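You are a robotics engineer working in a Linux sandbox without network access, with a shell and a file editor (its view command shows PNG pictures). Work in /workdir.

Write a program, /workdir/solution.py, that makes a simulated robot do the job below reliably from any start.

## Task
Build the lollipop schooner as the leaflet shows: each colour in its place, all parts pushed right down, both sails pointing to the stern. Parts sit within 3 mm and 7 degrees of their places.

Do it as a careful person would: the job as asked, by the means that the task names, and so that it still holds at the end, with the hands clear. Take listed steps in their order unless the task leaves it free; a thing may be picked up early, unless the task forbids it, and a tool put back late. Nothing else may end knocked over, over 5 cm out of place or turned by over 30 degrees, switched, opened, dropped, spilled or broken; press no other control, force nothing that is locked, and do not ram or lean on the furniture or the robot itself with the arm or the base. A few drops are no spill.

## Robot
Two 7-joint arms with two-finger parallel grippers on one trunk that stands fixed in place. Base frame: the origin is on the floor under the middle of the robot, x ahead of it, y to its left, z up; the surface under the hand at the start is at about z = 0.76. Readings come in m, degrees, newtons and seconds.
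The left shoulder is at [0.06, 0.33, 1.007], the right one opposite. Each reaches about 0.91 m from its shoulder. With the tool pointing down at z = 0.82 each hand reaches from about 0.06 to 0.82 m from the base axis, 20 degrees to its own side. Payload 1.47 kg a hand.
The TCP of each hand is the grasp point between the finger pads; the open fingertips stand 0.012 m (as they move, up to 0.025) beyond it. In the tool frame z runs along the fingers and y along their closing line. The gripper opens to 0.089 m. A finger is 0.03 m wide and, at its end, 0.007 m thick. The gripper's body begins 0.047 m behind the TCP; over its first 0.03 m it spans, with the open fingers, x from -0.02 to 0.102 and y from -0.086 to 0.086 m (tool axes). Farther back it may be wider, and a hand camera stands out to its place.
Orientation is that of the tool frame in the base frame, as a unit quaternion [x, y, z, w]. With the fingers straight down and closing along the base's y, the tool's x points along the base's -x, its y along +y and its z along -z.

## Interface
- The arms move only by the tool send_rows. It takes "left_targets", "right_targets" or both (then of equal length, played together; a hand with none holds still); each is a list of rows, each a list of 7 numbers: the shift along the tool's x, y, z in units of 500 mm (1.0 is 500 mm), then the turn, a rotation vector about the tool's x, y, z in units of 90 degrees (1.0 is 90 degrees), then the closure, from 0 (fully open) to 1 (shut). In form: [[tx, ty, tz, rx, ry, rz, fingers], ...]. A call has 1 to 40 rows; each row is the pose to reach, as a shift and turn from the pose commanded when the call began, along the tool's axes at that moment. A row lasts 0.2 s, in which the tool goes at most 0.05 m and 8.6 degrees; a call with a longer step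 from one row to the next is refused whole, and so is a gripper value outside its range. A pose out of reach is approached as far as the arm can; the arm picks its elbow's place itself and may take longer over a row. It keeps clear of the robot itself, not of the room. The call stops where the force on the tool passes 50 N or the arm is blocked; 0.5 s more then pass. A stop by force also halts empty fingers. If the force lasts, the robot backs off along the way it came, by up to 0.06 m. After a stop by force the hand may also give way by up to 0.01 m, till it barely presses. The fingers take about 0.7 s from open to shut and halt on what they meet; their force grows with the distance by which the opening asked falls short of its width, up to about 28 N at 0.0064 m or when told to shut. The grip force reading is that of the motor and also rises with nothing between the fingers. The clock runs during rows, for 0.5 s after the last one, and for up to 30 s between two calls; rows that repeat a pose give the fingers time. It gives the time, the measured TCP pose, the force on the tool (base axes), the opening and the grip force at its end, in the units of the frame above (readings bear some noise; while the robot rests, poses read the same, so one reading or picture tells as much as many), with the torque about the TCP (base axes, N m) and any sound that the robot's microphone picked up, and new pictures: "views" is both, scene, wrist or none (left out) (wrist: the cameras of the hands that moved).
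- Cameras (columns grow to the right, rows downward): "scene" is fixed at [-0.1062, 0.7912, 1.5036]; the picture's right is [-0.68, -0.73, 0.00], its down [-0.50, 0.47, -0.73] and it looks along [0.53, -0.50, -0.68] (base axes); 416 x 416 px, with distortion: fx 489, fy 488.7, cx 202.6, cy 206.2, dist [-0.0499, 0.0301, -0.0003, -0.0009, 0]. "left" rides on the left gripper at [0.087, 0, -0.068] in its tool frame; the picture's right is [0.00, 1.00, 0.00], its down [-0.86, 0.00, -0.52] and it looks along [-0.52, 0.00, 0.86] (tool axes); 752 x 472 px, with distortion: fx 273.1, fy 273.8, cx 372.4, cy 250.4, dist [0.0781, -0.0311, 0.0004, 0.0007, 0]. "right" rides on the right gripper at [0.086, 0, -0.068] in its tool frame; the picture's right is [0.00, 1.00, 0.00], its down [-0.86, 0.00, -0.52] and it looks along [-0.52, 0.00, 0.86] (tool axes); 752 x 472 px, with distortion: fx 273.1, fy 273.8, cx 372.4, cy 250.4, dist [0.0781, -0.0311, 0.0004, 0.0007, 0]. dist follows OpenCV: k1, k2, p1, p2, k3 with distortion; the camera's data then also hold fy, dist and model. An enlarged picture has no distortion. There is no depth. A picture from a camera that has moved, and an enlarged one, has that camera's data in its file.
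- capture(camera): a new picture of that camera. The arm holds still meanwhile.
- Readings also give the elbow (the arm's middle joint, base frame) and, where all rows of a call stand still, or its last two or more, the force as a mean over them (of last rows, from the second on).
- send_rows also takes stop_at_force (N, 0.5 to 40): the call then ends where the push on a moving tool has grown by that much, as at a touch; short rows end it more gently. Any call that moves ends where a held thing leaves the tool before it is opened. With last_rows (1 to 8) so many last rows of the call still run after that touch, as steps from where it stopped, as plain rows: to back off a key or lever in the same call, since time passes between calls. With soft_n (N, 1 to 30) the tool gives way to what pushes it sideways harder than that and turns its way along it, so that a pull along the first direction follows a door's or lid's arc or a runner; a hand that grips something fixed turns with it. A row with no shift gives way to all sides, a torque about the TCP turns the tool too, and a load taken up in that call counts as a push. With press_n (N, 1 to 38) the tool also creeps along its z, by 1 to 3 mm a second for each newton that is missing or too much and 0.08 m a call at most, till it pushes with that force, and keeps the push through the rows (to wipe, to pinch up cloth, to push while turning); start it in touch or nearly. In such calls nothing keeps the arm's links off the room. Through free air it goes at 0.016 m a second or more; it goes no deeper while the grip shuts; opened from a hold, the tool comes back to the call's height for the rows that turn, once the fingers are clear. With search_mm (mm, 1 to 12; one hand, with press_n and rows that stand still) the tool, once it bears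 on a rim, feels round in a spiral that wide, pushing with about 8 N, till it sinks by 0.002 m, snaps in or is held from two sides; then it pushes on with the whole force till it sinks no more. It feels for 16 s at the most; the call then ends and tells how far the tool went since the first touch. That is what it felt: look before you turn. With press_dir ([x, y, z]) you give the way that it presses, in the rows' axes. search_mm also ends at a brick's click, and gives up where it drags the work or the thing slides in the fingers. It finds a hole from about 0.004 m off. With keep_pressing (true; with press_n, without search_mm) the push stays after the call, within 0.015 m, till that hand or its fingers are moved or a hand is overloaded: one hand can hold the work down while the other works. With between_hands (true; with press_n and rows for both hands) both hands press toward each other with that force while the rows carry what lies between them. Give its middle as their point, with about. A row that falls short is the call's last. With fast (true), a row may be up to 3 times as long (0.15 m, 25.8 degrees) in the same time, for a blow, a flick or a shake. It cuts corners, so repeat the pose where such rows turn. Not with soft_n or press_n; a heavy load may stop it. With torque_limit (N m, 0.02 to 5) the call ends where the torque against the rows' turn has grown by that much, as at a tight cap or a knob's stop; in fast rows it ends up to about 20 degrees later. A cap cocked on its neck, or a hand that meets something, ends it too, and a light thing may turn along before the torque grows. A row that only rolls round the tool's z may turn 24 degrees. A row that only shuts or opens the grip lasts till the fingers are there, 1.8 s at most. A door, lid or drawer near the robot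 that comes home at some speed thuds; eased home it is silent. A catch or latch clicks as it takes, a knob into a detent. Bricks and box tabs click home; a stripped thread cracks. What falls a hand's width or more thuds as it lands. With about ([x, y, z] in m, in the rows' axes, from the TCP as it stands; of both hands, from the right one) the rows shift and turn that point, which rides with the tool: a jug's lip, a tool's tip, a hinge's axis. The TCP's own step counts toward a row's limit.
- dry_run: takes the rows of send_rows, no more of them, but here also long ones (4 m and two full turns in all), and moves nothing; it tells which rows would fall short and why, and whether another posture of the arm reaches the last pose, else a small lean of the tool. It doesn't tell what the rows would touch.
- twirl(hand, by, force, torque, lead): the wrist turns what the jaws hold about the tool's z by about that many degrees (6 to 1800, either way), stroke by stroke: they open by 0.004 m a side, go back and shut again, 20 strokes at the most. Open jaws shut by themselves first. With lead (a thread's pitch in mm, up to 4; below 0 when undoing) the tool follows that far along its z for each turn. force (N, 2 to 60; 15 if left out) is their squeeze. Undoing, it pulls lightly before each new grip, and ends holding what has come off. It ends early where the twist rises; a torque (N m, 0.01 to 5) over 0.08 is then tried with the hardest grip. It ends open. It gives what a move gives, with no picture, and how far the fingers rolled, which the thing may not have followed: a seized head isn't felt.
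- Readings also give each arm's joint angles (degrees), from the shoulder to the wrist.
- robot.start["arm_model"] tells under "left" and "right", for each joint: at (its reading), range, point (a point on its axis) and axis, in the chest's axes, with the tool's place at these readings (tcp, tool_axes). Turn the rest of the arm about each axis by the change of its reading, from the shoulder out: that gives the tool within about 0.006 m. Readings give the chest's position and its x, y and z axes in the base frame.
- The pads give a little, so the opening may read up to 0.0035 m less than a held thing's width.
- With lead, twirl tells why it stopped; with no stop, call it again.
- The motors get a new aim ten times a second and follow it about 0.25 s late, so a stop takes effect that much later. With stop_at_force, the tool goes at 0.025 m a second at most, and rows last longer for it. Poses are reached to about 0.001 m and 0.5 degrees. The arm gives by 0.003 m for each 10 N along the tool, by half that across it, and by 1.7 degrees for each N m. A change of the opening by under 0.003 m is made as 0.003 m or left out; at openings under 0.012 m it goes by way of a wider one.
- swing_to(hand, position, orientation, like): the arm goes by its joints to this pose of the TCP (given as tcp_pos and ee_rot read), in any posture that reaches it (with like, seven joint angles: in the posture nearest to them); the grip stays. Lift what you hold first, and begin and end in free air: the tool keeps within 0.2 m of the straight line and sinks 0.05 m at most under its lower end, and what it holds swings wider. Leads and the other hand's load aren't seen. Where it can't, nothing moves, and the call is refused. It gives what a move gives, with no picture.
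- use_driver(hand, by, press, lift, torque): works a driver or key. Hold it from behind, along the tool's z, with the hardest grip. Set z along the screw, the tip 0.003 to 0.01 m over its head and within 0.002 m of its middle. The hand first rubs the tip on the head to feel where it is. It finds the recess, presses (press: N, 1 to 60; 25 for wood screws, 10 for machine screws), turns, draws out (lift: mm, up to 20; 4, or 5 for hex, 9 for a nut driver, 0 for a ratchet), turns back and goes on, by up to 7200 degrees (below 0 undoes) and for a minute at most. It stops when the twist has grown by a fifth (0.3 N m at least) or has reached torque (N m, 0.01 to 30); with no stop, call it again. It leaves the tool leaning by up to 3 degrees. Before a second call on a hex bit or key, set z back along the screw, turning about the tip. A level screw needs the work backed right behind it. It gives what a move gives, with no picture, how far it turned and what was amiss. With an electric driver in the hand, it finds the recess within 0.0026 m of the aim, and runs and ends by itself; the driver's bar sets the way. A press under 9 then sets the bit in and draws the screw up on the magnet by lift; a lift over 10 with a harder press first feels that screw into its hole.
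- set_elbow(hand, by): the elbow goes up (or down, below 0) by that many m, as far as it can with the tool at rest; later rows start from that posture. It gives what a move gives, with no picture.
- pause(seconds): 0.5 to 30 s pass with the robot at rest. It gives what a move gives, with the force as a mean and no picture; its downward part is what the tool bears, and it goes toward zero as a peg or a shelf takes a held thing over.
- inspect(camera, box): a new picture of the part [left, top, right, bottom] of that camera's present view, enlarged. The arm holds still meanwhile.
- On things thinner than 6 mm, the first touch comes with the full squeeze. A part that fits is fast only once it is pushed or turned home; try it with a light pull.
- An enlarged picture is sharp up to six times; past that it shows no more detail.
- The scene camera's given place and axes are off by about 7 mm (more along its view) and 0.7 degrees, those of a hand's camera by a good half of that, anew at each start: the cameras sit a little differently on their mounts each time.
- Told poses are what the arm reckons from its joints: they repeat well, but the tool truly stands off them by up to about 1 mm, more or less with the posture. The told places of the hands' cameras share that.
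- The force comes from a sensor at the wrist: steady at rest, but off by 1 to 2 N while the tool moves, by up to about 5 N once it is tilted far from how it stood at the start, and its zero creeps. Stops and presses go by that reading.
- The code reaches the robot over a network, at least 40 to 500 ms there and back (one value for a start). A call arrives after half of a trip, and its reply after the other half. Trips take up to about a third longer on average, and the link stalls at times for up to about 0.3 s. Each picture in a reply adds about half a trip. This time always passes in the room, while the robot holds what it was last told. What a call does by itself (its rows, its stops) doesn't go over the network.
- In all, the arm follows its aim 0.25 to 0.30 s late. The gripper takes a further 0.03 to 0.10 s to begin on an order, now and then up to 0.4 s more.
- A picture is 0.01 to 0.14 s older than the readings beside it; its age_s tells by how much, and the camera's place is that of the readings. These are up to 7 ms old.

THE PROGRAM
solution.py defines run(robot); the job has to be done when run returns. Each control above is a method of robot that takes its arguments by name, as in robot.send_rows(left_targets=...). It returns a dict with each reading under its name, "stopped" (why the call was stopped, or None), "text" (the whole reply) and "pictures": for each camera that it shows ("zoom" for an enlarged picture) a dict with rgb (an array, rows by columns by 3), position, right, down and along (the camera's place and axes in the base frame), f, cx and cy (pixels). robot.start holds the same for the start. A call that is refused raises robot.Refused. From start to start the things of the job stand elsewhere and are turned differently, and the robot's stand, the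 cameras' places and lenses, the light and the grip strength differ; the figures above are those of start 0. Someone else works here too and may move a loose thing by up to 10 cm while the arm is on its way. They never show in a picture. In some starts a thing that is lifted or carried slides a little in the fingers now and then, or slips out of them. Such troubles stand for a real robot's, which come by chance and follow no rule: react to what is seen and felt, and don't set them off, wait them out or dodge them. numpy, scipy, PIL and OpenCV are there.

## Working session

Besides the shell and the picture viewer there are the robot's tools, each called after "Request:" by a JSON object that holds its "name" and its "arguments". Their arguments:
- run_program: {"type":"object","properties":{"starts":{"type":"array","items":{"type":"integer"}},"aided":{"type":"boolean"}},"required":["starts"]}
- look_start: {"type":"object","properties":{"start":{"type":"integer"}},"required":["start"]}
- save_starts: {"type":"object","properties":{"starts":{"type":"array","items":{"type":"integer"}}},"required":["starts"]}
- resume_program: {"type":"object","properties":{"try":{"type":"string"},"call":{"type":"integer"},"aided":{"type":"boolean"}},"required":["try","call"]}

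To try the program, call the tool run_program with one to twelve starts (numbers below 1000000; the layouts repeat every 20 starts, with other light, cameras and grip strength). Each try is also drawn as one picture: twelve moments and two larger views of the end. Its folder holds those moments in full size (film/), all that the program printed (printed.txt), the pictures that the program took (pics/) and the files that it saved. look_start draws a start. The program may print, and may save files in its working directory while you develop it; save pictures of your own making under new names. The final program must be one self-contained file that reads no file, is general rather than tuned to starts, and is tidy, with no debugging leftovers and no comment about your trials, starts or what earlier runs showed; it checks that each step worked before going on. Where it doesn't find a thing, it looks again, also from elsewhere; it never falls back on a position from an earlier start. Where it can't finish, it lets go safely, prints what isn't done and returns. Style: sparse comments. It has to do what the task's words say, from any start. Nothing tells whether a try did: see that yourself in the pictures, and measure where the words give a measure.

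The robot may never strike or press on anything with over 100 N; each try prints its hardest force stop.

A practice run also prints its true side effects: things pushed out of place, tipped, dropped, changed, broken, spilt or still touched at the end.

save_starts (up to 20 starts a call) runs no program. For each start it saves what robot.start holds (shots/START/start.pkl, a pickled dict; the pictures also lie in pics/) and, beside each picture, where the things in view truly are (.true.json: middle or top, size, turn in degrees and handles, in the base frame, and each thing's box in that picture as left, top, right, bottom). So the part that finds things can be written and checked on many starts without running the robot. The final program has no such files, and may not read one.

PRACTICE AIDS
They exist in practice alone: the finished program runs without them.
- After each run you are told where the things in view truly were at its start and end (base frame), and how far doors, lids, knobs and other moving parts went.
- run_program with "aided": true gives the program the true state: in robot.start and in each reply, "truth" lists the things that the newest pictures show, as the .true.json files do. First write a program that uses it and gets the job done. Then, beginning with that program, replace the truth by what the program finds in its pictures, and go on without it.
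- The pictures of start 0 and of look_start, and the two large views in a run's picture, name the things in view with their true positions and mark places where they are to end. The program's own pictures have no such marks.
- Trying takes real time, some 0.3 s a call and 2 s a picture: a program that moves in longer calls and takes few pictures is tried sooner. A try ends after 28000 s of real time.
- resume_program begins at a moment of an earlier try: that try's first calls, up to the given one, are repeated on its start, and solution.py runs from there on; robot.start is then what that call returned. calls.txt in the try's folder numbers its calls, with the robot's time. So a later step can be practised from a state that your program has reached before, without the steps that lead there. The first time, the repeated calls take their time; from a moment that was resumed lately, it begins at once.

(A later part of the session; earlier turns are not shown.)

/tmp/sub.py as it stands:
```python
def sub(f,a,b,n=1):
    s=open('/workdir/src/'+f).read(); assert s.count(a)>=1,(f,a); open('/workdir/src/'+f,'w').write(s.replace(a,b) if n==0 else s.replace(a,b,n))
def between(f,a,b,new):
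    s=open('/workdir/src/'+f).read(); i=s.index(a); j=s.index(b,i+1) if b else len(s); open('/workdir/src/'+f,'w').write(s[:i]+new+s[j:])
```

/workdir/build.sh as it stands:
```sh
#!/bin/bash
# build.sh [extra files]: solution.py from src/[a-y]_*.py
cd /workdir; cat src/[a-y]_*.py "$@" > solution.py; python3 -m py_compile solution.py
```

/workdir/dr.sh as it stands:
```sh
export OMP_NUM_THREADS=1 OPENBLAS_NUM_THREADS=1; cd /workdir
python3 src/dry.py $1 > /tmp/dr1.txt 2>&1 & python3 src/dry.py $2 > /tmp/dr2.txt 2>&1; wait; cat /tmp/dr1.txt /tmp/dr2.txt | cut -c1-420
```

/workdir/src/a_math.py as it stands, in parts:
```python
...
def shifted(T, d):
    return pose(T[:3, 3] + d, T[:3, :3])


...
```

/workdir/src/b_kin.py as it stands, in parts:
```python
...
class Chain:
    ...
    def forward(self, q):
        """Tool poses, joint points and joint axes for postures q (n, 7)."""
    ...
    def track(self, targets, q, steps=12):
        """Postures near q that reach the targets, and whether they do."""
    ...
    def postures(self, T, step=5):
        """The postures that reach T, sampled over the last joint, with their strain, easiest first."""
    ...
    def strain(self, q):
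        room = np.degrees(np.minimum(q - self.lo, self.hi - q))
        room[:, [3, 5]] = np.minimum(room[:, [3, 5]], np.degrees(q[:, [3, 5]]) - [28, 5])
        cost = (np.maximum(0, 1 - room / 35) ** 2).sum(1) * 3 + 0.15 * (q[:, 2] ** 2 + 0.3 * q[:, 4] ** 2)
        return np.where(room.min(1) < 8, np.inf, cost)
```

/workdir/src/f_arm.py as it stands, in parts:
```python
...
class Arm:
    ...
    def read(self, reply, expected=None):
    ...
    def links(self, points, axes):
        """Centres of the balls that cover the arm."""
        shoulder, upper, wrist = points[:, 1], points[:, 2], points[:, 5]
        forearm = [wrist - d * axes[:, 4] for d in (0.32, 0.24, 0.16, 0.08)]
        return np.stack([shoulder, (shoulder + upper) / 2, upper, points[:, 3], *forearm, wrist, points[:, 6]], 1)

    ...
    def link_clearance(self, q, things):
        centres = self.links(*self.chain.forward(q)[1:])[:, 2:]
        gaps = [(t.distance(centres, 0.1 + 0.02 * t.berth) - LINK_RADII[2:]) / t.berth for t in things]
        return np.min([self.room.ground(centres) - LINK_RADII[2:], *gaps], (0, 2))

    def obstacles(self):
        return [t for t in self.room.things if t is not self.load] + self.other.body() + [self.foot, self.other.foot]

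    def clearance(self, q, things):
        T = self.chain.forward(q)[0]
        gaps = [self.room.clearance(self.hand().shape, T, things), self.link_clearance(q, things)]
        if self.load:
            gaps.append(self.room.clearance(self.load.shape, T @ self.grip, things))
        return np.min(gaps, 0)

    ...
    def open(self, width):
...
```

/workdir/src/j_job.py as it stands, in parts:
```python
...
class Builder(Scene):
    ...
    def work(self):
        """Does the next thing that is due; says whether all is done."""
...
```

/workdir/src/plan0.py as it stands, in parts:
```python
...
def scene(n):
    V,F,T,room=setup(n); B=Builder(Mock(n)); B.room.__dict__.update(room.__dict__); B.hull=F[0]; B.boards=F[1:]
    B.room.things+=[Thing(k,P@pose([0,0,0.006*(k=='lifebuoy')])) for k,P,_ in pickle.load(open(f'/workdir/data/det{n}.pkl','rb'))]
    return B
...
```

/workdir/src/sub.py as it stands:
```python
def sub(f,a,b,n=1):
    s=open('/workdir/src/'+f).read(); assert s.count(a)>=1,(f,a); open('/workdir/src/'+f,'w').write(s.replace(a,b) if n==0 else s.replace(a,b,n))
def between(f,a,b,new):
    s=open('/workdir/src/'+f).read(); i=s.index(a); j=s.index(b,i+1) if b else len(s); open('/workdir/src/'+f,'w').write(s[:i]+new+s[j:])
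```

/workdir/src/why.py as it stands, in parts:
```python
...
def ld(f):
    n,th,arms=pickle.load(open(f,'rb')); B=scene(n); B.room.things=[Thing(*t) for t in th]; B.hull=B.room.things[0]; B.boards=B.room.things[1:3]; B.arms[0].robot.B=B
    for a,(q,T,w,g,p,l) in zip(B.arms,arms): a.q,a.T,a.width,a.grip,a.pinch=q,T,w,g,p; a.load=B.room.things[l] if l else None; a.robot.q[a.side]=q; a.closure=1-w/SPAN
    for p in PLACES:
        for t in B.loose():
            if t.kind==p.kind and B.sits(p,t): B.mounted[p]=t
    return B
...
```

```bash
cd /workdir && sed -n 330,650p src/j_job.py; cat src/dry.py src/why.py
```

```text
            raise Trouble(f'no hold on the {part.kind}')
        return arm

    def pick(self, part, site, choice):
        arm = self.grip(part, site, choice)
        if arm.line(shifted(arm.T, site.lift * Z), step=0.005, stop_at_force=12) or not arm.grasps(choice.width):
            self.let_go(arm)
            self.lose(part)
            raise Trouble(f'the {part.kind} did not come along')
        return arm

    def pass_on(self, giver, place):
        """Hands the part to the other arm, in a pinch that serves to mount it."""
        part, taker = giver.load, giver.other
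        target = self.place_site(place, part, [taker], pinches_of(part.kind))
        for _ in range(4):
            choice, postures = next(handovers(target, giver, part, inv(giver.grip), giver.pinch), (None, None))
            if not choice:
                continue
            taker.open(choice.width + GAPE)
            giver.travel(postures[0])
            if not taker.reach(postures[1]):
                continue
            before = part.T
            if not self.see_load(giver, [arm.picture(whereabouts(part)) for arm in (taker, giver)]):
                raise Trouble(f'the {part.kind} is not to be seen in the hand')
            T = nearest_like(part.kind, part.T, before) @ choice.poses[1]
            giver.hold(part)
            if np.greater(gap(backed(T, STANDOFF), taker.T), (0.035, 20)).any():
                continue
            if handover_room(T[None], choice.width, giver.T, giver.pinch)[0] > 1.5 * MM and self.close_on(taker, part, T, choice.width):
                self.let_go(giver)
                return taker
        raise Trouble(f'the {part.kind} cannot be passed to the other hand')

    def insert(self, arm, place, site):
        """Lines the part up with its place by sight and lowers it by feel. Gives False if it has to be held otherwise."""
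        part, unlike, blind, shifts, misses = arm.load, None, 0, 0, []
        while len(misses) < (10 if arm.pinch == BALL else 3):
            goal, priors = nearest_like(part.kind, self.goal(place), part.T), self.base_priors(place)
            T, mouth = goal @ inv(arm.grip), apply(self.goal(place), mouth_of(place))
            later = [T, backed(T, STANDOFF)]
            arm.make_room(later)
            views = self.watch(arm, np.vstack([mouth, apply(part.T, key_points(part.kind))]), [part, *priors], later, unlike)
            unlike = None
            if self.see_load(arm, views, priors):
                arm.hold(part)
            if not all(map(plain, [part, *priors])):
                unlike, blind = unit(views[-1].eye - mouth), blind + 1
                if blind > 1 and plain(part):
                    raise Astray(f'the place of the {place.name} is not to be seen')
                if blind > 2 or not arm.grasps(arm.pinch):
                    raise Trouble(f'the {part.kind} is not to be seen in the hand')
                continue
            T, up = nearest_like(part.kind, self.goal(place), part.T) @ inv(arm.grip), self.goal(place)[:3, 2]
            short = max(0, 1.2 * MM - Relief(self.room, [self.hull], T[:3, 3], 0.08).height_over(apply(T, fingertips(arm.pinch))).min())
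            room = clearance(arm.hand().shape, shifted(T, up * short)[None], site.things)[0]
            if short > (place.slack + 3) * MM or room < 0.3 * MM or gap(arm.T, T)[1] > 20:
                arm.line(shifted(arm.T, 0.015 * Z))
                return False
            near = shifted(T, up * (place.travel + 5) * MM)
            if shifts < 3 and np.greater(gap(arm.T, near), (4 * MM, 2.5)).any():
                level_with = shifted(near, up * max(0, (arm.T - near)[:3, 3] @ up))
                arm.line(level_with, near, step=0.006, stop_at_force=4)
                unlike = unit(views[-1].eye - mouth) if arm.pinch == BALL and not shifts else None
                shifts += 1
                continue
            unlike, tip = unit(views[-1].eye - mouth), apply(arm.grip, mouth_of(place) - place.travel * MM * Z)
            aside = next_aim([apply(miss, tip) - apply(T, tip) for miss in misses], unlike)
            for _ in range(2 if arm.pinch == BALL else 1):
                if self.lower(arm, place, shifted(T, aside + up * short), short, [shifted(near, aside)]):
                    return True
                late = place.travel * MM - (arm.T - T)[:3, 3] @ up
                arm.line(shifted(arm.T, up * ((near - arm.T)[:3, 3] @ up)), step=0.004)
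                shifts, misses = 1, misses + [shifted(T, aside)]
                # A touch that comes late shows that the part is nearer to the camera than it seemed.
                hint = -np.clip(late / unlike[2], -3 * MM, 3 * MM) * unlike * [1, 1, 0]
                if norm(hint - aside) < MM or abs(late) > 5 * MM:
                    break
                aside = hint
        raise Trouble(f'the {place.name} does not go on')

    def lower(self, arm, place, T, short=0, via=()):
        """Pushes the part down its guide till the tool is at T, `short` of home; says whether it got there."""
        def left():
            return (arm.T - T)[:3, 3] @ up

        def at_mouth():
            return left() + short > (place.travel - 4) * MM

        def push_home(force):
            if left() > 1 * MM:
                arm.line(shifted(arm.T, -up * (left() + 2 * MM)), step=0.003, stop_at_force=force, soft_n=2.5)

        firm, up = arm.pinch != BALL, self.goal(place)[:3, 2]
        arm.line(*via, shifted(T, -2 * MM * up), step=0.004, stop_at_force=4 if firm else 3)
        if firm and left() + short < (place.travel + 3) * MM:
            push_home(9)
            if at_mouth():
                arm.rows([arm.T] * 3, press_n=8, search_mm=4, press_dir=(-up @ arm.T[:3, :3]).tolist())
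                push_home(9)
        elif left() + short < (place.travel - 3) * MM:
            push_home(5)
        return left() < 2.5 * MM and arm.grasps(arm.pinch)

    def let_go(self, arm, gape=GAPE):
        arm.hold(None)
        arm.open(max(arm.pinch, arm.width) + gape)
        arm.line(backed(arm.T, STANDOFF), step=0.01)

    def verify(self, arm, place):
        """Measures how the part sits; unless it is home, it counts as loose again."""
        part, unlike = self.mounted[place], None
        for _ in range(2):
            part.T = nearest_like(part.kind, self.goal(place), part.T)
            priors = self.base_priors(place)
            views = self.watch(arm, apply(part.T, key_points(part.kind, True)), [part, *priors], unlike=unlike)
            self.refit({part: spread([1.5, 1.5, 4], [3, 3, 8]), **priors}, views, (6, 3.5, 2, 1.5))
            if plain(part) and self.sits(place, part):
                return
            unlike = unit(views[-1].eye - part.middle)
        del self.mounted[place]
        if not plain(part):
            self.lose(part)
        raise Trouble(f'the {place.name} does not sit right')

    def mount(self, part, place, source, choice):
        arm = self.pick(part, source, choice)
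        for _ in range(5):
            site = self.place_site(place, part, [arm], pinch_of(arm), 1 * MM)
            q = site.handy(arm)
            if q is None:
                arm = self.pass_on(arm, place)
                continue
            arm.travel(q)
            try:
                done = self.insert(arm, place, site)
            except Astray:
                self.find_again(self.hull)
                continue
            if done:
                self.mounted[place] = part
                self.let_go(arm, site.widest(arm))
                return self.verify(arm, place)
        raise Trouble(f'no way to hold the {part.kind} for its place')

    def adjust(self, part, place):
        """Turns and pushes home a part that is on its guide already; says whether there was a way to take it."""
        site = Site(self.arms, part, part.T, pinches_of(part.kind), 0, None, 1.5 * MM)
        way_home = nearest_like(part.kind, self.goal(place), part.T) @ inv(part.T)
        for choice in choose(site.pinches, [site], 100):
            T = way_home @ choice.poses[0]
            if clearance(hand_shape(choice.width + site.gape), T[None], site.things)[0] > MM and reachable(choice, [site]):
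                arm = self.grip(part, site, choice)
                self.lower(arm, place, nearest_like(part.kind, self.goal(place), part.T) @ inv(arm.grip))
                self.mounted[place] = part
                self.let_go(arm, site.gape)
                self.verify(arm, place)
                return True
        return False

    def set_down(self, arm):
        """Lays the load on a free spot, as flat as the grip allows and handy for its place, or else on whatever is below."""
        part, depth = arm.load, arm.T[2, 3] - self.room.table
        place = next(p for p in PLACES if p.kind == part.kind and p not in self.mounted)
        rests, fingers = np.array(Model(part.kind).rests), arm.grip[2, :3]
        spots = (T for lean in (0, 0.4, 1, 3) for T in resting_places(self.room, part, unit(rests + lean * fingers))[:25])
        options = ((T, Site([arm], part, T, pinch_of(arm), LIFT, 0.012).handy(arm)) for T in spots)
        for k, (T, q) in enumerate(o for o in options if o[1] is not None):
            part.T = T
            handy = k > 5 or self.plan(part, place, MARGINS[0])
            arm.carry()
            if handy and arm.reach(q):
                depth = LIFT + 4 * MM
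                break
        arm.line(shifted(arm.T, -depth * Z), step=0.005, stop_at_force=3)
        self.let_go(arm)
        self.lose(part)

    def push(self, part):
        """Pushes the part into the open with the fingers; says whether there was a way."""
        for arm, q, width, T, shift in ways_to_push(self.arms, part):
            arm.dismiss_other()
            arm.open(width)
            arm.travel(q)
            arm.make_room([T, shifted(T, shift)])
            T = shifted(T, (self.look_again(arm, part) @ T - T)[:3, 3] * [1, 1, 0])
            if arm.line(shifted(T, 0.045 * Z), T, step=0.004, stop_at_force=2.5):
                arm.line(shifted(arm.T, 1.5 * MM * Z))
            if gap(arm.T, T)[0] < 5 * MM:
                arm.line(shifted(arm.T, shift), step=0.003, stop_at_force=4)
            arm.line(shifted(arm.T, -2 * MM * unit(shift)), shifted(arm.T, 0.05 * Z), step=0.01)
            self.lose(part)
            return True
        return False

    def free(self, part):
        """Moves a part that cannot be taken as it lies, or a neighbour that hems it in."""
        neighbours = [t for t in self.loose() if t is not part and clearance(part.shape, part.T[None], [t], 0.03)[0] < 0.025]
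        for thing in sorted([part] + neighbours, key=lambda t: self.tries[t.kind]):
            self.tries[thing.kind] += 1
            for margin in MARGINS:
                site = self.pick_site(thing, margin)
                for choice in choose(site.pinches, [site])[:30]:
                    if reachable(choice, [site]):
                        return self.set_down(self.pick(thing, site, choice))
            if self.push(thing):
                return None
        raise Trouble(f'the {part.kind} cannot be taken')

    def do_next(self, places):
        for part in [t for t in self.missing if t.kind in [p.kind for p in places]]:
            self.locate(part)
        pairs = [(part, place) for place in places for part in self.loose() if part.kind == place.kind]
        for part, place in pairs:
            if self.guided(place, part):
                self.tries[place] += 1
                if not self.sits(place, part) and self.tries[place] < 3 and self.adjust(part, place):
                    return None
                if self.sits(place, part, 1.5) or self.covered(place):
                    self.mounted[place] = part
                    return None
        for margin in MARGINS:
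            for place in places:
                plans = [(plan, part) for part, p in pairs if p is place and (plan := self.plan(part, place, margin))]
                if plans:
                    (_, source, choice), part = min(plans, key=lambda o: o[0][0])
                    self.tries[place] = 0
                    return self.mount(part, place, source, choice)
        return self.free(pairs[RNG.integers(len(pairs))][0])

    def check_all(self):
        """Looks the boat over; what does not sit right counts as loose again."""
        views = self.views_of(apply(self.hull.T, [0, 0, 0.06]), 0.14)
        self.refit({self.hull: LEVEL}, views, (8, 4, 2))
        if not plain(self.hull):
            self.find_again(self.hull)
            raise Trouble('the boat is not where it was')
        doubtful = []
        for place, part in self.mounted.items():
            fit({part: spread(2, [3, 3, 8])}, views, self.room.things, (4, 2.5, 1.5), steady=True)
            hidden = self.covered(place) and not place.mast
            if not (hidden or self.tries[place] > 2 or (plain(part) and self.sits(place, part))):
                doubtful.append(place)
        for place in doubtful:
            self.verify(self.look_closer(self.mounted[place]), place)

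    def look_closer(self, part):
        points, hiders = apply(part.T, key_points(part.kind, True)), [t for t in self.room.things if t is not part]
        for arm in sorted(self.arms, key=lambda arm: norm(arm.chain.shoulder - part.middle)):
            if arm.look_at(points, (0.17, 0.22, 0.3), lambda way: 5 * (way[2] - 0.55) ** 2, hiders):
                break
        return arm

    def recover(self):
        """Frees the hands after something went wrong."""
        for arm in self.arms:
            arm.line(shifted(arm.T, 0.02 * Z), step=0.005, stop_at_force=8)
            if arm.load and not arm.grasps(arm.pinch):
                self.lose(arm.load)
        for arm in self.arms:
            if arm.load:
                self.set_down(arm)

    def work(self):
        """Does the next thing that is due; says whether all is done."""
        if any(arm.load for arm in self.arms):
            self.recover()
        for step in STEPS:
            if places := [place for place in step if place not in self.mounted]:
                self.do_next(places)
                return False
        self.check_all()
        return True

    def attempt(self, action, *arguments):
        try:
            return action(*arguments)
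        except Exception as trouble:
            print(f'Trouble: {trouble}.')
            self.tries['trouble'] += 1
            return False

    def build(self):
        if any(self.attempt(self.survey, aside) is None for aside in (0, 0.07, -0.07)):
            for _ in range(70):
                if self.tries['trouble'] > 30 or self.attempt(self.work):
                    break
        if any(arm.load for arm in self.arms):
            self.attempt(self.recover)
        for arm in self.arms:
            self.attempt(arm.park)
        undone = [place.name for place in PLACES if place not in self.mounted or not self.sits(place, self.mounted[place], 1.5)]
        print('Not done: ' + ', '.join(undone) + '.' if undone else 'The schooner is built.')


def key_points(kind, mounted=False):
    """Points of a part that a picture has to show."""
    points = {'rudder': [(0, 0, 0), (0, 0, 14), (-30, 0, -30), (10, 0, 8)], 'cabin': box((-24, 24), (-18, 18), (4,)) + [(0, 0, 33)],
              'lifebuoy': box((-14, 14), (-14, 14), (2,)), 'mast': [(0, 0, z) for z in ((3, 45, 100, 160) if mounted else (-20, 0, 25, 50))],
              'lollipop': [(0, 0, z) for z in ((-38, -22, 0, 10) if mounted else (-64, -52, 0))],
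              'sail': [(0, 0, 0), (0, 0, 25), (0, 0, 50), (-55, 0, 10)], 'pennant': [(0, 0, -8), (0, 0, 2), (0, 0, 19), (-36, 0, 11)]}
    return np.array(points[kind.split()[-1]]) * MM


def mouth_of(place):
    """Where, in the seated part's frame, it first meets its guide."""
    return np.array([0, 0, {'lollipop': -39, 'mast': 2, 'rudder': 2}.get(place.kind.split()[-1], place.travel + 2)]) * MM


def next_aim(misses, sight):
    """A small offset that keeps off the spots that missed; pictures tell least along their line of sight."""
    offsets = np.array([r * MM * level(a) for r in np.arange(0, 3.1, 0.25) for a in range(0, 360, 15)])
    costs = (offsets ** 2).sum(1) / MM ** 2 - 0.6 * (offsets @ level(heading(sight)) / MM) ** 2
    for miss in misses:
        costs += 8 * np.exp(-(norm((offsets - miss)[:, :2], axis=1) / (1.1 * MM)) ** 3)
    return offsets[costs.argmin()]


def run(robot):
    Builder(robot).build()
# whole job with true poses and no pictures: routes, arm-to-arm gaps
exec(open('/workdir/src/st.py').read())
EV=[]
def fit(priors,*a,**k):
    for t in priors: t.support,t.lines=0.8,200
class V0: pass
def turn_over(*a): return False
def picture(s,points=None):
    v=V0(); v.eye=s.camera().eye; return v
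Arm.picture=picture
def shut(s,w): s.open(w); return True
Arm.shut=shut; Arm.grasps=lambda s,w:True
def locate(s,p): s.missing.remove(p); s.room.things.append(p)
Builder.locate=locate
_sw=Mock.swing_to
def swing_to(s,hand,position,orientation,like):
    a=s.B.arms[hand=='right']; body=[Thing(t.kind,t.T,t.shape) for t in a.other.body()]; Q=np.linspace(a.q,np.radians(like),12)[1:]
    g=min(clearance(a.hand().shape,a.chain.forward(Q)[0],body,0.04).min(),min((t.distance(a.links(*a.chain.forward(Q)[1:])[:,2:],0.2)-LINK_RADII[2:]).min() for t in body))
    if g<0.028: EV.append(f'gap{g*1e3:.0f}@{sys._getframe(3).f_code.co_name[:4]}')
    return _sw(s,hand,position,orientation,like)
Mock.swing_to=swing_to
_watch=Scene.watch
def watch(s,arm,*a,**k):
    v=_watch(s,arm,*a,**k)
    if len(v)<2: EV.append('1v:'+a[1][0].kind[:3]+a[1][0].kind.split()[-1][0]+('' if arm.load else '*'))
    return v
Scene.watch=watch
def note(n):
    f=getattr(Builder,n)
    def g(s,*a,**k): EV.append(n.upper()); return f(s,*a,**k)
    setattr(Builder,n,g)
for n_ in ('pass_on','set_down','adjust'): note(n_)
def drag(s,p):
    for arm,q,w,T,shift in ways_to_push(s.arms,p):
        EV.append(('CAGE' if w else 'PUSH')+':'+p.kind[:3]+p.kind.split()[-1][0]+str(round(norm(shift)*1e3))); arm.open(w); arm.travel(q); p.T=shifted(p.T,shift); return True
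    return False
Builder.push=drag
if __name__=='__main__':
  for n in map(int,sys.argv[1:]):
    B=scene(n); r=B.arms[0].robot; r.B=B; EV.clear(); t0=time.time()
    for a in B.arms: a.open(NARROW); a.line(shifted(a.T,Z*(0.76+0.38-a.T[2,3])),step=0.045)
    for k in range(22):
        if sum(e[0]=='[' for e in EV)>2: break
        try:
            if B.work(): break
        except Trouble as e:
            EV.append(f'[{e}]'); pickle.dump((n,[(t.kind,t.T) for t in B.room.things],[(a.q,a.T,a.width,a.grip,a.pinch,a.load and B.room.things.index(a.load)) for a in B.arms]),open(f'/tmp/dry{n}_{k}.pkl','wb'))
    print(n,len(B.mounted),'calls',r.n,'sim',round(r.t),'cpu',round(time.time()-t0),' '.join(EV),flush=True)
exec(open('/workdir/src/dry.py').read().split("if __name__=='__main__':\n  for n")[0])
def ld(f):
    n,th,arms=pickle.load(open(f,'rb')); B=scene(n); B.room.things=[Thing(*t) for t in th]; B.hull=B.room.things[0]; B.boards=B.room.things[1:3]; B.arms[0].robot.B=B
    for a,(q,T,w,g,p,l) in zip(B.arms,arms): a.q,a.T,a.width,a.grip,a.pinch=q,T,w,g,p; a.load=B.room.things[l] if l else None; a.robot.q[a.side]=q; a.closure=1-w/SPAN
    for p in PLACES:
        for t in B.loose():
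            if t.kind==p.kind and B.sits(p,t): B.mounted[p]=t
    return B
for f in sys.argv[1:]:
    B=ld(f); a=[a for a in B.arms if a.load][0]; part=a.load; place=[p for p in PLACES if p.kind==part.kind and p not in B.mounted][0]
    site=B.place_site(place,part,[a],pinch_of(a),MM); q=site.handy(a); th=a.obstacles()
    print(f,place.name,a.side,'q0',np.degrees(a.q).round(),'q1',np.degrees(q).round(),'other',a.other.T[:3,3]*1e3)
    for qq in (a.q,q):
        T=a.chain.forward(qq)[0]; print('  tcp',T[0,:3,3]*1e3,'z',T[0,:3,2],'hand',B.room.clearance(a.hand().shape,T,th)*1e3,'load',B.room.clearance(part.shape,T@a.grip,th)*1e3,'links',a.link_clearance([qq],th)*1e3,a.link_clearance([qq],a.other.body())*1e3,'front',B.room.front)
    print('  line',(a.clearance(np.linspace(a.q,q,25),th)*1e3).round())
    for k in range(3): t0=time.time(); print('  route',len(a.route(q)),round(time.time()-t0,1))
```

```bash
cd /workdir && cat src/st.py src/mock.py /tmp/t24.py; cat src/zdev.py; ls /tmp/dry24*
```

```text
exec(open('/workdir/src/plan0.py').read().split("if __name__=='__main__':\n  for n")[0])
def state(run,k,n):
    B=Builder(Mock(n)); S=pickle.load(open(f'/workdir/runs/{run}/state{k}.pkl','rb')); B.room.things=th=[Thing(*t) for t in S['things']]; B.room.inside,B.room.front=S['inside'],S['front']
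    B.hull=th[0]; B.boards=th[1:3]; B.mounted={p:th[S['mounted'][p.name]] for p in PLACES if p.name in S['mounted']}; B.missing=[Thing(*t) for t in S['missing']]
    for a,d in zip(B.arms,S['arms']): a.__dict__.update(d); a.load=None if d['load'] is None else th[d['load']]; a.robot.q[a.side]=a.q
    return B
np.set_printoptions(precision=1,suppress=True,linewidth=200)
from PIL import Image
def views_at(run,B,t0,t1):
    d=f'/workdir/runs/{run}'; ts=[float(l.split()[1]) for l in open(d+'/calls.txt') if 'inspect' in l or 'capture' in l]
    fs=sorted((f for f in glob.glob(d+'/pics/*.png') if '/000_' not in f),key=lambda f:int(f.split('/')[-1].split('_')[0])); out=[]
    for t,f in zip(ts,fs):
        if t0<=t<=t1:
            p=json.load(open(f[:-3]+'json')); p['rgb']=np.array(Image.open(f).convert('RGB')); out.append((t,f,p))
    return out
def view(B,p,side):
    a=B.arms[side]; T=camera_pose(p)@inv(a.told_mount); return View(p,T@a.mount,[Thing('hand',T,hand_shape(0.014))],a)
class Mock:
    class Refused(Exception): pass
    def __init__(s,n):
        s.start=S=pickle.load(open(f'/workdir/shots/{n}/start.pkl','rb')); S['truth']=[]
        for c in ('scene','left','right'): S['truth']+=json.load(open(f'/workdir/shots/{n}/pics/000_{c}.true.json'))['things']
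        s.ch={k:Chain(S['arm_model'][k],pose(S['chest position'],np.array(S['chest axes']).T)) for k in ('left','right')}
        s.q={k:np.radians(S[k+'_joint angles']) for k in s.ch}; s.w={k:0.0888 for k in s.ch}; s.t=0; s.n=0; s.pics=0
    def T(s,k): return s.ch[k].forward(s.q[k])[0][0]
    def reply(s):
        r=dict(stopped=None,text='',time=s.t); s.n+=1
        for k in s.ch:
            T=s.T(k); r.update({k+'_tcp_pos':T[:3,3],k+'_ee_rot':Rotation.from_matrix(T[:3,:3]).as_quat(),k+'_joint angles':np.degrees(s.q[k]),k+'_gripper_width':s.w[k],k+'_ft_force':[0,0,0],k+'_finger_force':5})
        return r
    def swing_to(s,hand,position,orientation,like): s.t+=0.8+np.abs(np.radians(like)-s.q[hand]).max(); s.q[hand]=np.radians(like); return s.reply()
    def send_rows(s,left_targets=None,right_targets=None,**kw):
        k,rows=('left',left_targets) if left_targets else ('right',right_targets); T0=s.T(k); assert len(rows)<=40
        for r in rows[len(rows)%3::3]+rows[-1:]:
            s.q[k]=s.ch[k].track((T0@twist(np.r_[np.array(r[:3])*0.5,np.array(r[3:6])*np.pi/2]))[None],s.q[k][None])[0][0]
        s.w[k]=0.0888*(1-r[6]); s.t+=0.5+0.2*len(rows); return s.reply()
    def capture(s,camera):
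        p=dict(s.start['pictures'][camera]); C=s.T(camera)@MOUNT0; s.pics+=1
        p.update(position=C[:3,3],right=C[:3,0],down=C[:3,1],along=C[:3,2]); return dict(pictures={camera:p,'zoom':p},truth=s.start['truth'])
    def inspect(s,camera,box): return s.capture(camera)
exec(open('/workdir/src/why.py').read().split("for f in sys.argv")[0])
B=ld('/tmp/dry24_5.pkl')
def travel(a,q):
    th=a.obstacles(); print(a.side,np.degrees(a.q).round(),np.degrees(q).round(),a.width)
    for qq in (a.q,q):
        T=a.chain.forward(qq)[0]; print('  tcp',T[0,:3,3]*1e3,'z',T[0,:3,2],'hand',[(t.kind,g) for t in th if (g:=B.room.clearance(a.hand().shape,T,[t])[0]*1e3)<19],'links',a.link_clearance([qq],th)*1e3)
    print((a.clearance(np.linspace(a.q,q,25),th)*1e3).round()); V=a.waypoints(q,th); print(len(V),[a.passable(v,q,th,False) for v in V[:16]],[a.passable(a.q,v,th,False) for v in V[:16]],len(a.route(q)))
    sys.exit()
Arm.travel=travel
B.work()


import pickle, time, traceback, sys, os
np.set_printoptions(precision=1,suppress=True,linewidth=200)
LOGF=open('log.txt','w',buffering=1); DEV=dict(n=0,t=0,depth=0,truth=[],fit=0,t0=time.time(),B=None,cpu=0)
os.makedirs('ov',exist_ok=True)
def log(*a): print(f"{DEV['n']:4d} {DEV['t']:5.0f} "+'  '*DEV['depth']+' '.join(map(str,a)),file=LOGF)
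NAMES={'boat hull':'hull','red rudder':'rudder','white cabin':'cabin','small lifebuoy':'lifebuoy'}
class Spy:
    def __init__(s,r): s.r=r; s.start=r.start; s.Refused=r.Refused
    def __getattr__(s,k):
        def f(**kw):
            DEV['n']+=1
            try: r=getattr(s.r,k)(**kw)
            except s.r.Refused as e: log('REFUSED',k,str(e)[:200]); raise
            DEV['t']=r.get('time',DEV['t'])
            if r.get('truth') and r.get('pictures'): DEV['truth']=r['truth']
            if r.get('stopped') or 'press_n' in kw: log('STOP',k,str(r.get('stopped'))[:150],{a:b for a,b in kw.items() if 'targets' not in a and a not in('like','position','orientation')})
            for l in r.get('text','').split('\n'):
                if any(w in l.lower() for w in ('click','thud','sound','heard','crack')): log('SOUND',l[:150])
            return r
        return f
def terr(t):
    c=[u for u in DEV['truth'] if NAMES.get(u['name'],u['name'])==t.kind]
    if not c: return ''
    u=min(c,key=lambda u:norm(t.middle-u['centre']))
    return f"err{(t.middle-u['centre'])*1e3} tilt {angle(t.T[:3,2],Z):.0f}/{u['tilt']}"
def overlay(view,things,scene):
    im=np.clip(view.rgb,0,255).astype('uint8')
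    for t in things:
        P,n,c,_=outline(t,view,scene,2000)
        if len(P):
            for u in np.round(view.project(apply(t.T,P))[0]).astype(int): im[u[1]-1:u[1]+1,u[0]-1:u[0]+1]=(0,255,0)
    return im
_fit=fit
def fit(priors,views,scene,*a,**k):
    before={t:t.T for t in priors}; _fit(priors,views,scene,*a,**k)
    who=sys._getframe(1).f_code.co_name
    if who=='refit': who=sys._getframe(2).f_code.co_name
    if who=='best': return
    DEV['fit']+=1
    for t in priors:
        d=t.middle-apply(before[t],t.shape.middle)
        log(f"fit{DEV['fit']} {who} {t.kind} sup {t.support:.2f}/{t.lines} moved{d*1e3} {gap(before[t],t.T)[1]:.1f}deg {terr(t)}")
    if who!='look_over':
        sc=list(priors)+[t for t in scene if t not in priors]
        ims=[cv2.resize(overlay(v,list(priors),sc),(752,472)) for v in views[:12]]
        ims+=[0*ims[0]]*(len(ims)%2*(len(ims)>1))
        cv2.imwrite(f"ov/{DEV['fit']:03d}_{who}.jpg",np.vstack([np.hstack(ims[i:i+2]) for i in range(0,len(ims),2)])[...,::-1])
def brief(a):
    if isinstance(a,Thing): return a.kind
    if isinstance(a,Arm): return a.side
    if isinstance(a,Place): return a.name
    if isinstance(a,Choice): return f"{a.arm.side} cost {a.cost:.1f} w{a.width*1e3:.0f} tilts {[round(angle(T[:3,2],-Z)) for T in a.poses]} at{a.tool[:3,3]*1e3}"
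    if isinstance(a,(bool,np.bool_,str)) or a is None: return str(a)
    if isinstance(a,(float,int)): return f'{a:.3g}'
    if isinstance(a,tuple): return ' '.join(map(brief,a))
    if isinstance(a,np.ndarray) and a.shape==(3,): return str(a*1e3)
    return ''
def dump():
    B=DEV['B']; th=[t for t in B.room.things if t.kind in SHAPES]
    pickle.dump(dict(things=[(t.kind,t.T) for t in th],inside=B.room.inside,front=B.room.front,mounted={p.name:th.index(t) for p,t in B.mounted.items()},
        missing=[(t.kind,t.T) for t in B.missing],arms=[dict(q=a.q,T=a.T,width=a.width,closure=a.closure,pinch=a.pinch,grip=a.grip,mount=a.mount,balance=a.balance,load=th.index(a.load) if a.load else None) for a in B.arms]),open(f"state{DEV['n']}.pkl",'wb'))
def restore(B,f):
    S=pickle.load(open(f,'rb')); B.room.things=th=[Thing(*t) for t in S['things']]; B.room.inside,B.room.front=S['inside'],S['front']
    B.hull=th[0]; B.boards=th[1:3]; B.mounted={p:th[S['mounted'][p.name]] for p in PLACES if p.name in S['mounted']}; B.missing=[Thing(*t) for t in S['missing']]
    for a,d in zip(B.arms,S['arms']): a.__dict__.update(d); a.load=None if d['load'] is None else th[d['load']]
def trace(cls,name):
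    f=getattr(cls,name,None)
    if f is None: return
    def g(s,*a,**k):
        if cls is not Arm: DEV['B']=s
        log('>',name,brief(s) if cls is Arm else '',brief(a)); DEV['depth']+=1; c=time.process_time()
        try: r=f(s,*a,**k)
        except Trouble as e:
            if not hasattr(e,'logged'): log('TROUBLE',e); e.logged=1; dump()
            raise
        finally: DEV['depth']-=1
        x=''
        if name=='close_on': x=f"width {a[0].width*1e3:.1f}"
        if name=='lower': x=f"left {(a[0].T-a[2])[:3,3]*1e3} F{a[0].force} w{a[0].width*1e3:.1f}"
        if name=='verify': dump()
        if name=='verify' and a[-1] in s.mounted: e=s.error(a[-1],s.mounted[a[-1]]); x=f"high {e[0]*1e3:.1f} aside {e[1]*1e3:.1f} twist {e[2]:.1f} lean {e[3]:.1f}"
        if x or r is not None or time.process_time()-c>8: log('<',name,brief(r),x,f'cpu {time.process_time()-c:.0f}')
        return r
    setattr(cls,name,g)
for n_ in 'survey look_over find_again locate plan pick close_on pass_on insert lower let_go mount verify see_load recover set_down push free adjust check_all'.split(): trace(Builder,n_)
trace(Arm,'park')
_to=turn_over
def turn_over(t,*a):
    r=_to(t,*a)
    if r: log('FLIP',t.kind)
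    return r
_shut=Arm.shut
def shut(s,w):
    r=_shut(s,w)
    if not r: log('SHUT',s.width,s.squeeze)
    return r
Arm.shut=shut
_bo=Arm.back_out
def back_out(s):
    r=_bo(s); log('BACKOUT' if r else 'noroute',s.side); return r
Arm.back_out=back_out
class Cap(BaseException): pass
_attempt=Builder.attempt
def attempt(s,*a):
    if s.tries['trouble']>=DEV.get('cap',5) or time.time()-DEV['t0']>2600: log('CAP'); dump(); raise Cap()
    def guarded(*b):
        try: return a[0](*b)
        except Trouble: raise
        except Exception: log('CRASH',traceback.format_exc()); dump(); raise
    return _attempt(s,guarded,*a[1:])
Builder.attempt=attempt
def run(robot):
    try:
        if 'left' not in robot.start.get('pictures',{}) or 'right' not in robot.start['pictures']:
            robot.start['pictures']={c:robot.capture(camera=c)['pictures'][c] for c in ('left','right')}
        B=Builder(Spy(robot))
        if os.path.exists('/workdir/hook.py'): exec(open('/workdir/hook.py').read(),dict(globals(),B=B,robot=robot))
        else: B.build()
    except Cap: print('CAP')
    except BaseException: log(traceback.format_exc()); print(traceback.format_exc()[-600:])
    log('END real',round(time.time()-DEV['t0']),'cpu',round(time.process_time()))
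    print('calls',DEV['n'],'time',round(DEV['t']),'real',round(time.time()-DEV['t0']),'cpu',round(time.process_time()))
/tmp/dry24_5.pkl
/tmp/dry24_6.pkl
/tmp/dry24_7.pkl
```

```bash
cd /workdir && export OMP_NUM_THREADS=1 OPENBLAS_NUM_THREADS=1 && ./build.sh && cat > /tmp/t25.py <<'E'
exec(open('/workdir/src/why.py').read().split("for f in sys.argv")[0])
B=ld('/tmp/dry24_5.pkl')
def travel(a,q):
    th=a.obstacles(); print(a.side,np.degrees(a.q).round(),np.degrees(q).round(),a.width, np.degrees(a.chain.lo),np.degrees(a.chain.hi))
    T=a.chain.forward(q)[0][0]; print(T[:3,3]*1e3,T[:3,2],T[:3,0]); print([(t.kind,round(a.link_clearance([q],[t])[0]*1e3)) for t in th]); print(a.links(*a.chain.forward(q)[1:])[0]*1e3)
    Q,c=a.chain.postures(T); print(np.c_[np.degrees(Q).round(),c,a.link_clearance(Q,th)*1e3][:30])
    ex=np.array([shifted(T, d * way) for way in (Z, -T[:3, 2]) for d in (0.04, 0.08, 0.13, 0.19)])
    Q,ok=a.chain.track(ex,np.tile(q,(8,1))); print(np.c_[np.degrees(Q).round(),ok,a.chain.strain(Q),a.clearance(Q,th)*1e3])
    sys.exit()
Arm.travel=travel
_m=Builder.mount
def mount(s,part,place,source,choice): print(part.kind,part.middle*1e3,place.name,choice.cost); return _m(s,part,place,source,choice)
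Builder.mount=mount
B.work()
E
python3 /tmp/t25.py
```

```text
red lollipop [499.3  39.2 782.7] aft port lollipop 4.003250726579041
left [ 15. -16.  -2. 134.  13.  53. -56.] [-157.  -88.  -93.   75. -116.  143.  150.] 0.03600000000000001 [-175. -116. -175.   -3. -175.  -95. -175.] [175. 118. 175. 181. 175. 178. 175.]
[462.2 -35.8 826.2] [ 0.4  0.8 -0.5] [0.2 0.5 0.9]
[('hull', 30), ('lollipop board', 30), ('rigging board', 30), ('cabin', 30), ('rudder', 30), ('teal lollipop', 30), ('red lollipop', 30), ('lifebuoy', 30), ('red lollipop', 30), ('teal lollipop', 30), ('white sail', 30), ('mast', 30), ('yellow pennant', 30), ('blue pennant', 30), ('red sail', 30), ('mast', 30), ('arm', 23), ('arm', 23), ('arm', 23), ('arm', 23), ('arm', 23), ('arm', 23), ('arm', 23), ('arm', 23), ('arm', 23), ('arm', 23), ('hand', 15), ('stand', 30), ('stand', 30)]
[[  60.1  329.9 1007.2]
 [ 195.3  273.6 1012.1]
 [ 330.5  217.4 1017. ]
 [ 310.4  169.  1014.4]
 [ 303.7 -497.6  991.8]
 [ 313.8 -418.3  994.9]
 [ 323.9 -339.   998.1]
 [ 333.9 -259.7 1001.2]
 [ 344.  -180.4 1004.4]
 [ 404.4 -152.1  900.8]]
[[  68.    52.    -9.    77.   -40.    92.   140.     0.   -34. ]
 [  56.    52.     8.    76.   -50.    98.   145.     0.1  -62.4]
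 [  77.    54.   -23.    78.   -30.    87.   135.     0.2  -24.1]
 [  85.    57.   -35.    79.   -21.    84.   130.     0.4  -17.6]
 [  42.    56.    31.    75.   -64.   108.   150.     0.6  -69.8]
 [  91.    61.   -45.    79.   -13.    83.   125.     0.6   -7.2]
 [  95.    66.   -53.    79.    -5.    82.   120.     1.     6.3]
 [ -95.   -57.   145.    79.   -21.    84.   130.     1.3  -17.4]
 [  99.    71.   -61.    80.     3.    81.   115.     1.3   22.6]
 [ -89.   -61.   135.    79.   -13.    83.   125.     1.4   -7. ]
 [ -85.   -66.   127.    79.    -5.    82.   120.     1.6    6.5]
 [-138.   -56.  -149.    75.   -64.   108.   150.     1.8  -69.7]
 [ 102.    77.   -68.    79.    11.    82.   110.     1.8   23.1]
 [ -81.   -71.   119.    80.     3.    81.   115.     1.8   22.7]
 [-103.   -54.   157.    78.   -30.    87.   135.     1.9  -23.9]
 [ -78.   -77.   112.    79.    11.    82.   110.     2.2   23.1]
 [ 104.    83.   -75.    79.    19.    84.   105.     2.3   23.1]
 [ -76.   -83.   105.    79.    19.    84.   105.     2.6   23.1]
 [ 105.    90.   -82.    78.    28.    87.   100.     3.1   23.1]
 [ -75.   -90.    98.    78.    28.    87.   100.     3.3   23.1]
 [  23.    88.    87.    75.  -116.   143.   150.     3.7   15. ]
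 [ 105.    97.   -90.    77.    37.    91.    95.     4.3   23.1]
 [ -75.   -97.    90.    77.    37.    91.    95.     4.4   23.1]
 [-157.   -88.   -93.    75.  -116.   143.   150.     4.5   15. ]
 [  23.    96.    96.    76.  -130.   149.   145.     4.8    7. ]
 [-157.   -96.   -84.    76.  -130.   149.   145.     5.6    6.9]
 [  23.   101.   102.    77.  -140.   153.   140.     6.     3.5]
 [ 104.   106.  -100.    76.    48.    96.    90.     6.2   23.1]
 [ -76.  -106.    80.    76.    48.    96.    90.     6.2   23.1]
 [-157.  -101.   -78.    77.  -140.   153.   140.     6.7    3.4]]
[[-157.   -85.   -91.    75.  -115.   145.   148.     1.     1.5    1. ]
 [-157.   -81.   -89.    74.  -114.   148.   145.     1.     1.4   -7.2]
 [-156.   -77.   -88.    72.  -113.   150.   141.     1.     1.3  -16.7]
 [-154.   -71.   -88.    67.  -114.   151.   135.     1.     1.2  -17.3]
 [-150.   -87.   -92.    66.  -116.   144.   148.     1.     1.    10. ]
 [-141.   -85.   -93.    55.  -118.   144.   143.     1.     0.8    6.3]
 [-122.   -84.   -97.    27.  -124.   139.   131.     1.     inf    1.1]
 [-137.   -87.   -71.    61.  -142.   158.   137.     0.     1.2   15.2]]
```

```bash
cd /workdir && export OMP_NUM_THREADS=1 OPENBLAS_NUM_THREADS=1 && cat > /tmp/t26.py <<'E'
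exec(open('/workdir/src/st.py').read())
B=scene(24)
for a in B.arms:
    print(a.side,a.chain.signs); T,P,A=a.chain.forward(np.zeros(7)); print(P[0]*1e3); print(A[0]); print(T[0])
    print(a.links(*a.chain.forward(a.q)[1:])[0]*1e3, a.T[:3,3]*1e3)
    print(a.chain.forward(a.q)[1][0]*1e3)
E
python3 /tmp/t26.py
```

```text
left [-1.  1. -1.  1. -1.  1. -1.]
[[  60.1  329.9 1007.2]
 [  60.1  329.9 1007.2]
 [  60.1  329.9 1300.2]
 [ 112.5  329.9 1300.2]
 [  35.1  329.9 1642.8]
 [  35.1  329.9 1642.8]
 [ -40.9  329.9 1739.7]]
[[ 0.  0. -1.]
 [ 0.  1.  0.]
 [-0. -0. -1.]
 [ 0.  1.  0.]
 [-0. -0. -1.]
 [ 0.  1. -0.]
 [-0.  0. -1.]]
[[-1.  -0.   0.  -0. ]
 [ 0.  -1.  -0.   0.3]
 [ 0.  -0.   1.   1.9]
 [ 0.   0.   0.   1. ]]
[[  60.1  329.9 1007.2]
 [  29.3  283.4 1142.7]
 [  -1.6  236.8 1278.1]
 [  37.2  266.5 1297.1]
 [ 550.2  689.8 1349.1]
 [ 489.2  638.1 1352.1]
 [ 428.2  586.4 1355.2]
 [ 367.3  534.7 1358.2]
 [ 306.3  483.  1361.2]
 [ 364.3  532.2 1264.3]] [ 364.4  532.1 1114.4]
[[  60.1  329.9 1007.2]
 [  60.1  329.9 1007.2]
 [  -1.6  236.8 1278.1]
 [  37.2  266.5 1297.1]
 [ 306.3  483.  1361.2]
 [ 306.3  483.  1361.2]
 [ 364.3  532.2 1264.3]]
right [1. 1. 1. 1. 1. 1. 1.]
[[  59.9 -330.1 1007.2]
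 [  59.9 -330.1 1007.2]
 [  59.9 -330.1 1300.2]
 [ 112.5 -330.1 1300.2]
 [  34.9 -330.1 1642.6]
 [  34.9 -330.1 1642.6]
 [ -41.  -330.2 1739.7]]
[[ 0.  0.  1.]
 [ 0.  1.  0.]
 [ 0. -0.  1.]
 [ 0.  1.  0.]
 [ 0. -0.  1.]
 [ 0.  1.  0.]
 [ 0. -0.  1.]]
[[-1.  -0.   0.  -0. ]
 [ 0.  -1.  -0.  -0.3]
 [ 0.  -0.   1.   1.9]
 [ 0.   0.   0.   1. ]]
[[  59.9 -330.1 1007.2]
 [  64.6 -325.7 1153.6]
 [  69.3 -321.4 1299.9]
 [ 104.8 -282.7 1297.6]
 [ 123.6 -262.6 1373.5]
 [ 177.6 -203.9 1368.2]
 [ 231.7 -145.1 1362.9]
 [ 285.7  -86.3 1357.6]
 [ 339.8  -27.6 1352.3]
 [ 391.4   28.4 1255.4]] [ 391.4   28.9 1105.1]
[[  59.9 -330.1 1007.2]
 [  59.9 -330.1 1007.2]
 [  69.3 -321.4 1299.9]
 [ 104.8 -282.7 1297.6]
 [ 339.8  -27.6 1352.3]
 [ 339.8  -27.6 1352.3]
 [ 391.4   28.4 1255.4]]
```

```bash
cd /workdir && export OMP_NUM_THREADS=1 OPENBLAS_NUM_THREADS=1 && python3 - <<'E'
exec(open('/workdir/src/sub.py').read())
sub('f_arm.py',"forearm = [wrist - d * axes[:, 4] for d","forearm = [wrist - d * self.chain.signs[4] * axes[:, 4] for d")
E
./build.sh && time bash dr.sh "24 20 21 25 26" "23 22 27 28 29"
```

```text
24 13 calls 237 sim 399 cpu 65 PASS_ON
20 13 calls 272 sim 453 cpu 69 CAGE:redl35
21 13 calls 275 sim 441 cpu 91 PASS_ON 1v:redl 1v:redl PUSH:teal35
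25 13 calls 295 sim 484 cpu 89 PASS_ON gap21@reac gap26@reac
26 13 calls 272 sim 467 cpu 108 PASS_ON gap20@reac gap18@reac
23 13 calls 278 sim 468 cpu 71 PASS_ON CAGE:redl35 PUSH:yelp23 PASS_ON gap22@<gen
22 13 calls 277 sim 462 cpu 91 PASS_ON gap22@<gen CAGE:teal23 PUSH:blup35
27 13 calls 239 sim 415 cpu 64 PASS_ON
28 13 calls 284 sim 480 cpu 73 SET_DOWN SET_DOWN
29 8 calls 161 sim 273 cpu 53 PASS_ON [the red lollipop cannot be taken] [the red lollipop cannot be taken] [the red lollipop cannot be taken]
real	7m14.072s
user	13m7.883s
sys	0m2.799s
```

```bash
cd /workdir && export OMP_NUM_THREADS=1 OPENBLAS_NUM_THREADS=1 && cat /tmp/t23.py; ls /tmp/dry29*; (python3 src/dry.py 30 31 32 33 34 35 36 37 38 39 > /tmp/dr3.txt 2>&1 &) ; python3 /tmp/t23.py $(ls /tmp/dry29* | head -1) | head -60
```

```text
exec(open('/workdir/src/why.py').read().split("for f in sys.argv")[0])
B=ld(sys.argv[1])
for t in B.room.things[:3]+B.loose(): print(t.kind,(t.T[:3,3]*1e3).round(),round(heading(t.T[:,0])),t.T[:3,2].round(2), (inv(B.boards[0].T)@t.T)[:3,3]*1e3)
for a in B.arms: print(a.side,np.degrees(a.q).round(),a.T[:3,3]*1e3,a.load and a.load.kind)
part=[t for t in B.loose() if 'lolli' in t.kind][0]; room=B.room; others=[t for t in room.things if t is not part]
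for ang in range(0,360,30):
    way=level(ang); s=''
    ok=all(room.clearance(part.shape,shifted(part.T,d*way+3*MM*Z)[None],others,MM)[0]>0 for d in (0.003,0.006,0.012))
    for w,f in ((CAGE,tools_astride),(0,tools_behind)):
        tools,c=f(part,way); g=np.min([room.clearance(hand_shape(w),moved(tools,d),others,4*MM) for d in (0*Z,0.015*way,0.025*Z)],0) if len(c) else np.zeros(1)
        s+=f' {len(c)} best {g.max()*1e3:.1f}'
    print(ang,ok,s)
/tmp/dry29_10.pkl
/tmp/dry29_8.pkl
/tmp/dry29_9.pkl
hull [443. 114. 810.] -92 [0. 0. 1.] [-17.9 329.9  40.6]
lollipop board [ 461. -216.  769.] 0 [ 0. -0.  1.] [ 0. -0.  0.]
rigging board [451. 396. 769.] 3 [0. 0. 1.] [-10.7 612.   -0.8]
red lollipop [ 611. -104.  773.] -167 [ 0.2 -0.9  0.2] [149.9 112.1   4.1]
white sail [466. 297. 770.] -87 [0. 0. 1.] [  4.3 512.8   0.8]
red sail [531. 299. 770.] -87 [-0.  0.  1.] [ 69.4 515.2   0.2]
blue pennant [379. 463. 769.] -50 [ 0. -0.  1.] [-82.2 678.8  -1. ]
yellow pennant [404. 520. 768.] 0 [0.  0.1 1. ] [-57.8 735.3  -2.2]
left [ 53.  20.   3.  81. -21. 104. -40.] [ 398.8   -8.6 1034.4] None
right [  69.   10.    5.  147. -118.   65.    5.] [344.3  66.3 874.4] None
0 False  540 best 0.0 384 best 0.0
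30 False  540 best 0.0 384 best 0.0
60 False  0 best 0.0 384 best 0.4
90 False  0 best 0.0 382 best 0.0
120 False  0 best 0.0 374 best 0.0
150 False  0 best 0.0 384 best 0.0
180 False  540 best 2.6 384 best 0.0
210 False  540 best 2.6 384 best 0.0
240 False  540 best 1.6 384 best 0.0
270 False  0 best 0.0 384 best 0.0
300 False  0 best 0.0 384 best 3.4
330 False  540 best 0.0 384 best 0.0
```

Request:
{"name": "look_start", "arguments": {"start": 29}}

```text
time: 0.0
left_tcp_pos: [0.3543, 0.297, 1.0963]
left_ee_rot: [0.0, 1.0, 0.0, -0.001]
left_ft_force: [0.0, 0.0, 0.0]
left_moment: [0.0, 0.0, 0.0]
left_gripper_width: 0.0889
left_finger_force: 0.0
left_joint angles: [56.4, -44.1, -31.3, 125.6, -21.2, 93.8, -148.6]
left_elbow: [-0.0121, 0.488, 1.249]
right_tcp_pos: [0.5375, -0.0737, 1.0431]
right_ee_rot: [0.0, 1.0, 0.0, 0.0]
right_ft_force: [0.0, 0.0, 0.0]
right_moment: [0.0, 0.0, 0.0]
right_gripper_width: 0.0889
right_finger_force: 0.1
right_joint angles: [2.5, 14.2, 30.0, 88.8, -7.2, 79.0, -146.9]
right_elbow: [0.175, -0.2989, 1.2802]
chest position: [-0.0, -0.0, 1.007]
chest axes: [[1.0, 0.0, 0.0], [0.0, 1.0, 0.0], [0.0, 0.0, 1.0]]
pictures: runs/035_start29/pics/000_scene.png, runs/035_start29/pics/000_right.png, runs/035_start29/pics/000_left.png
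```

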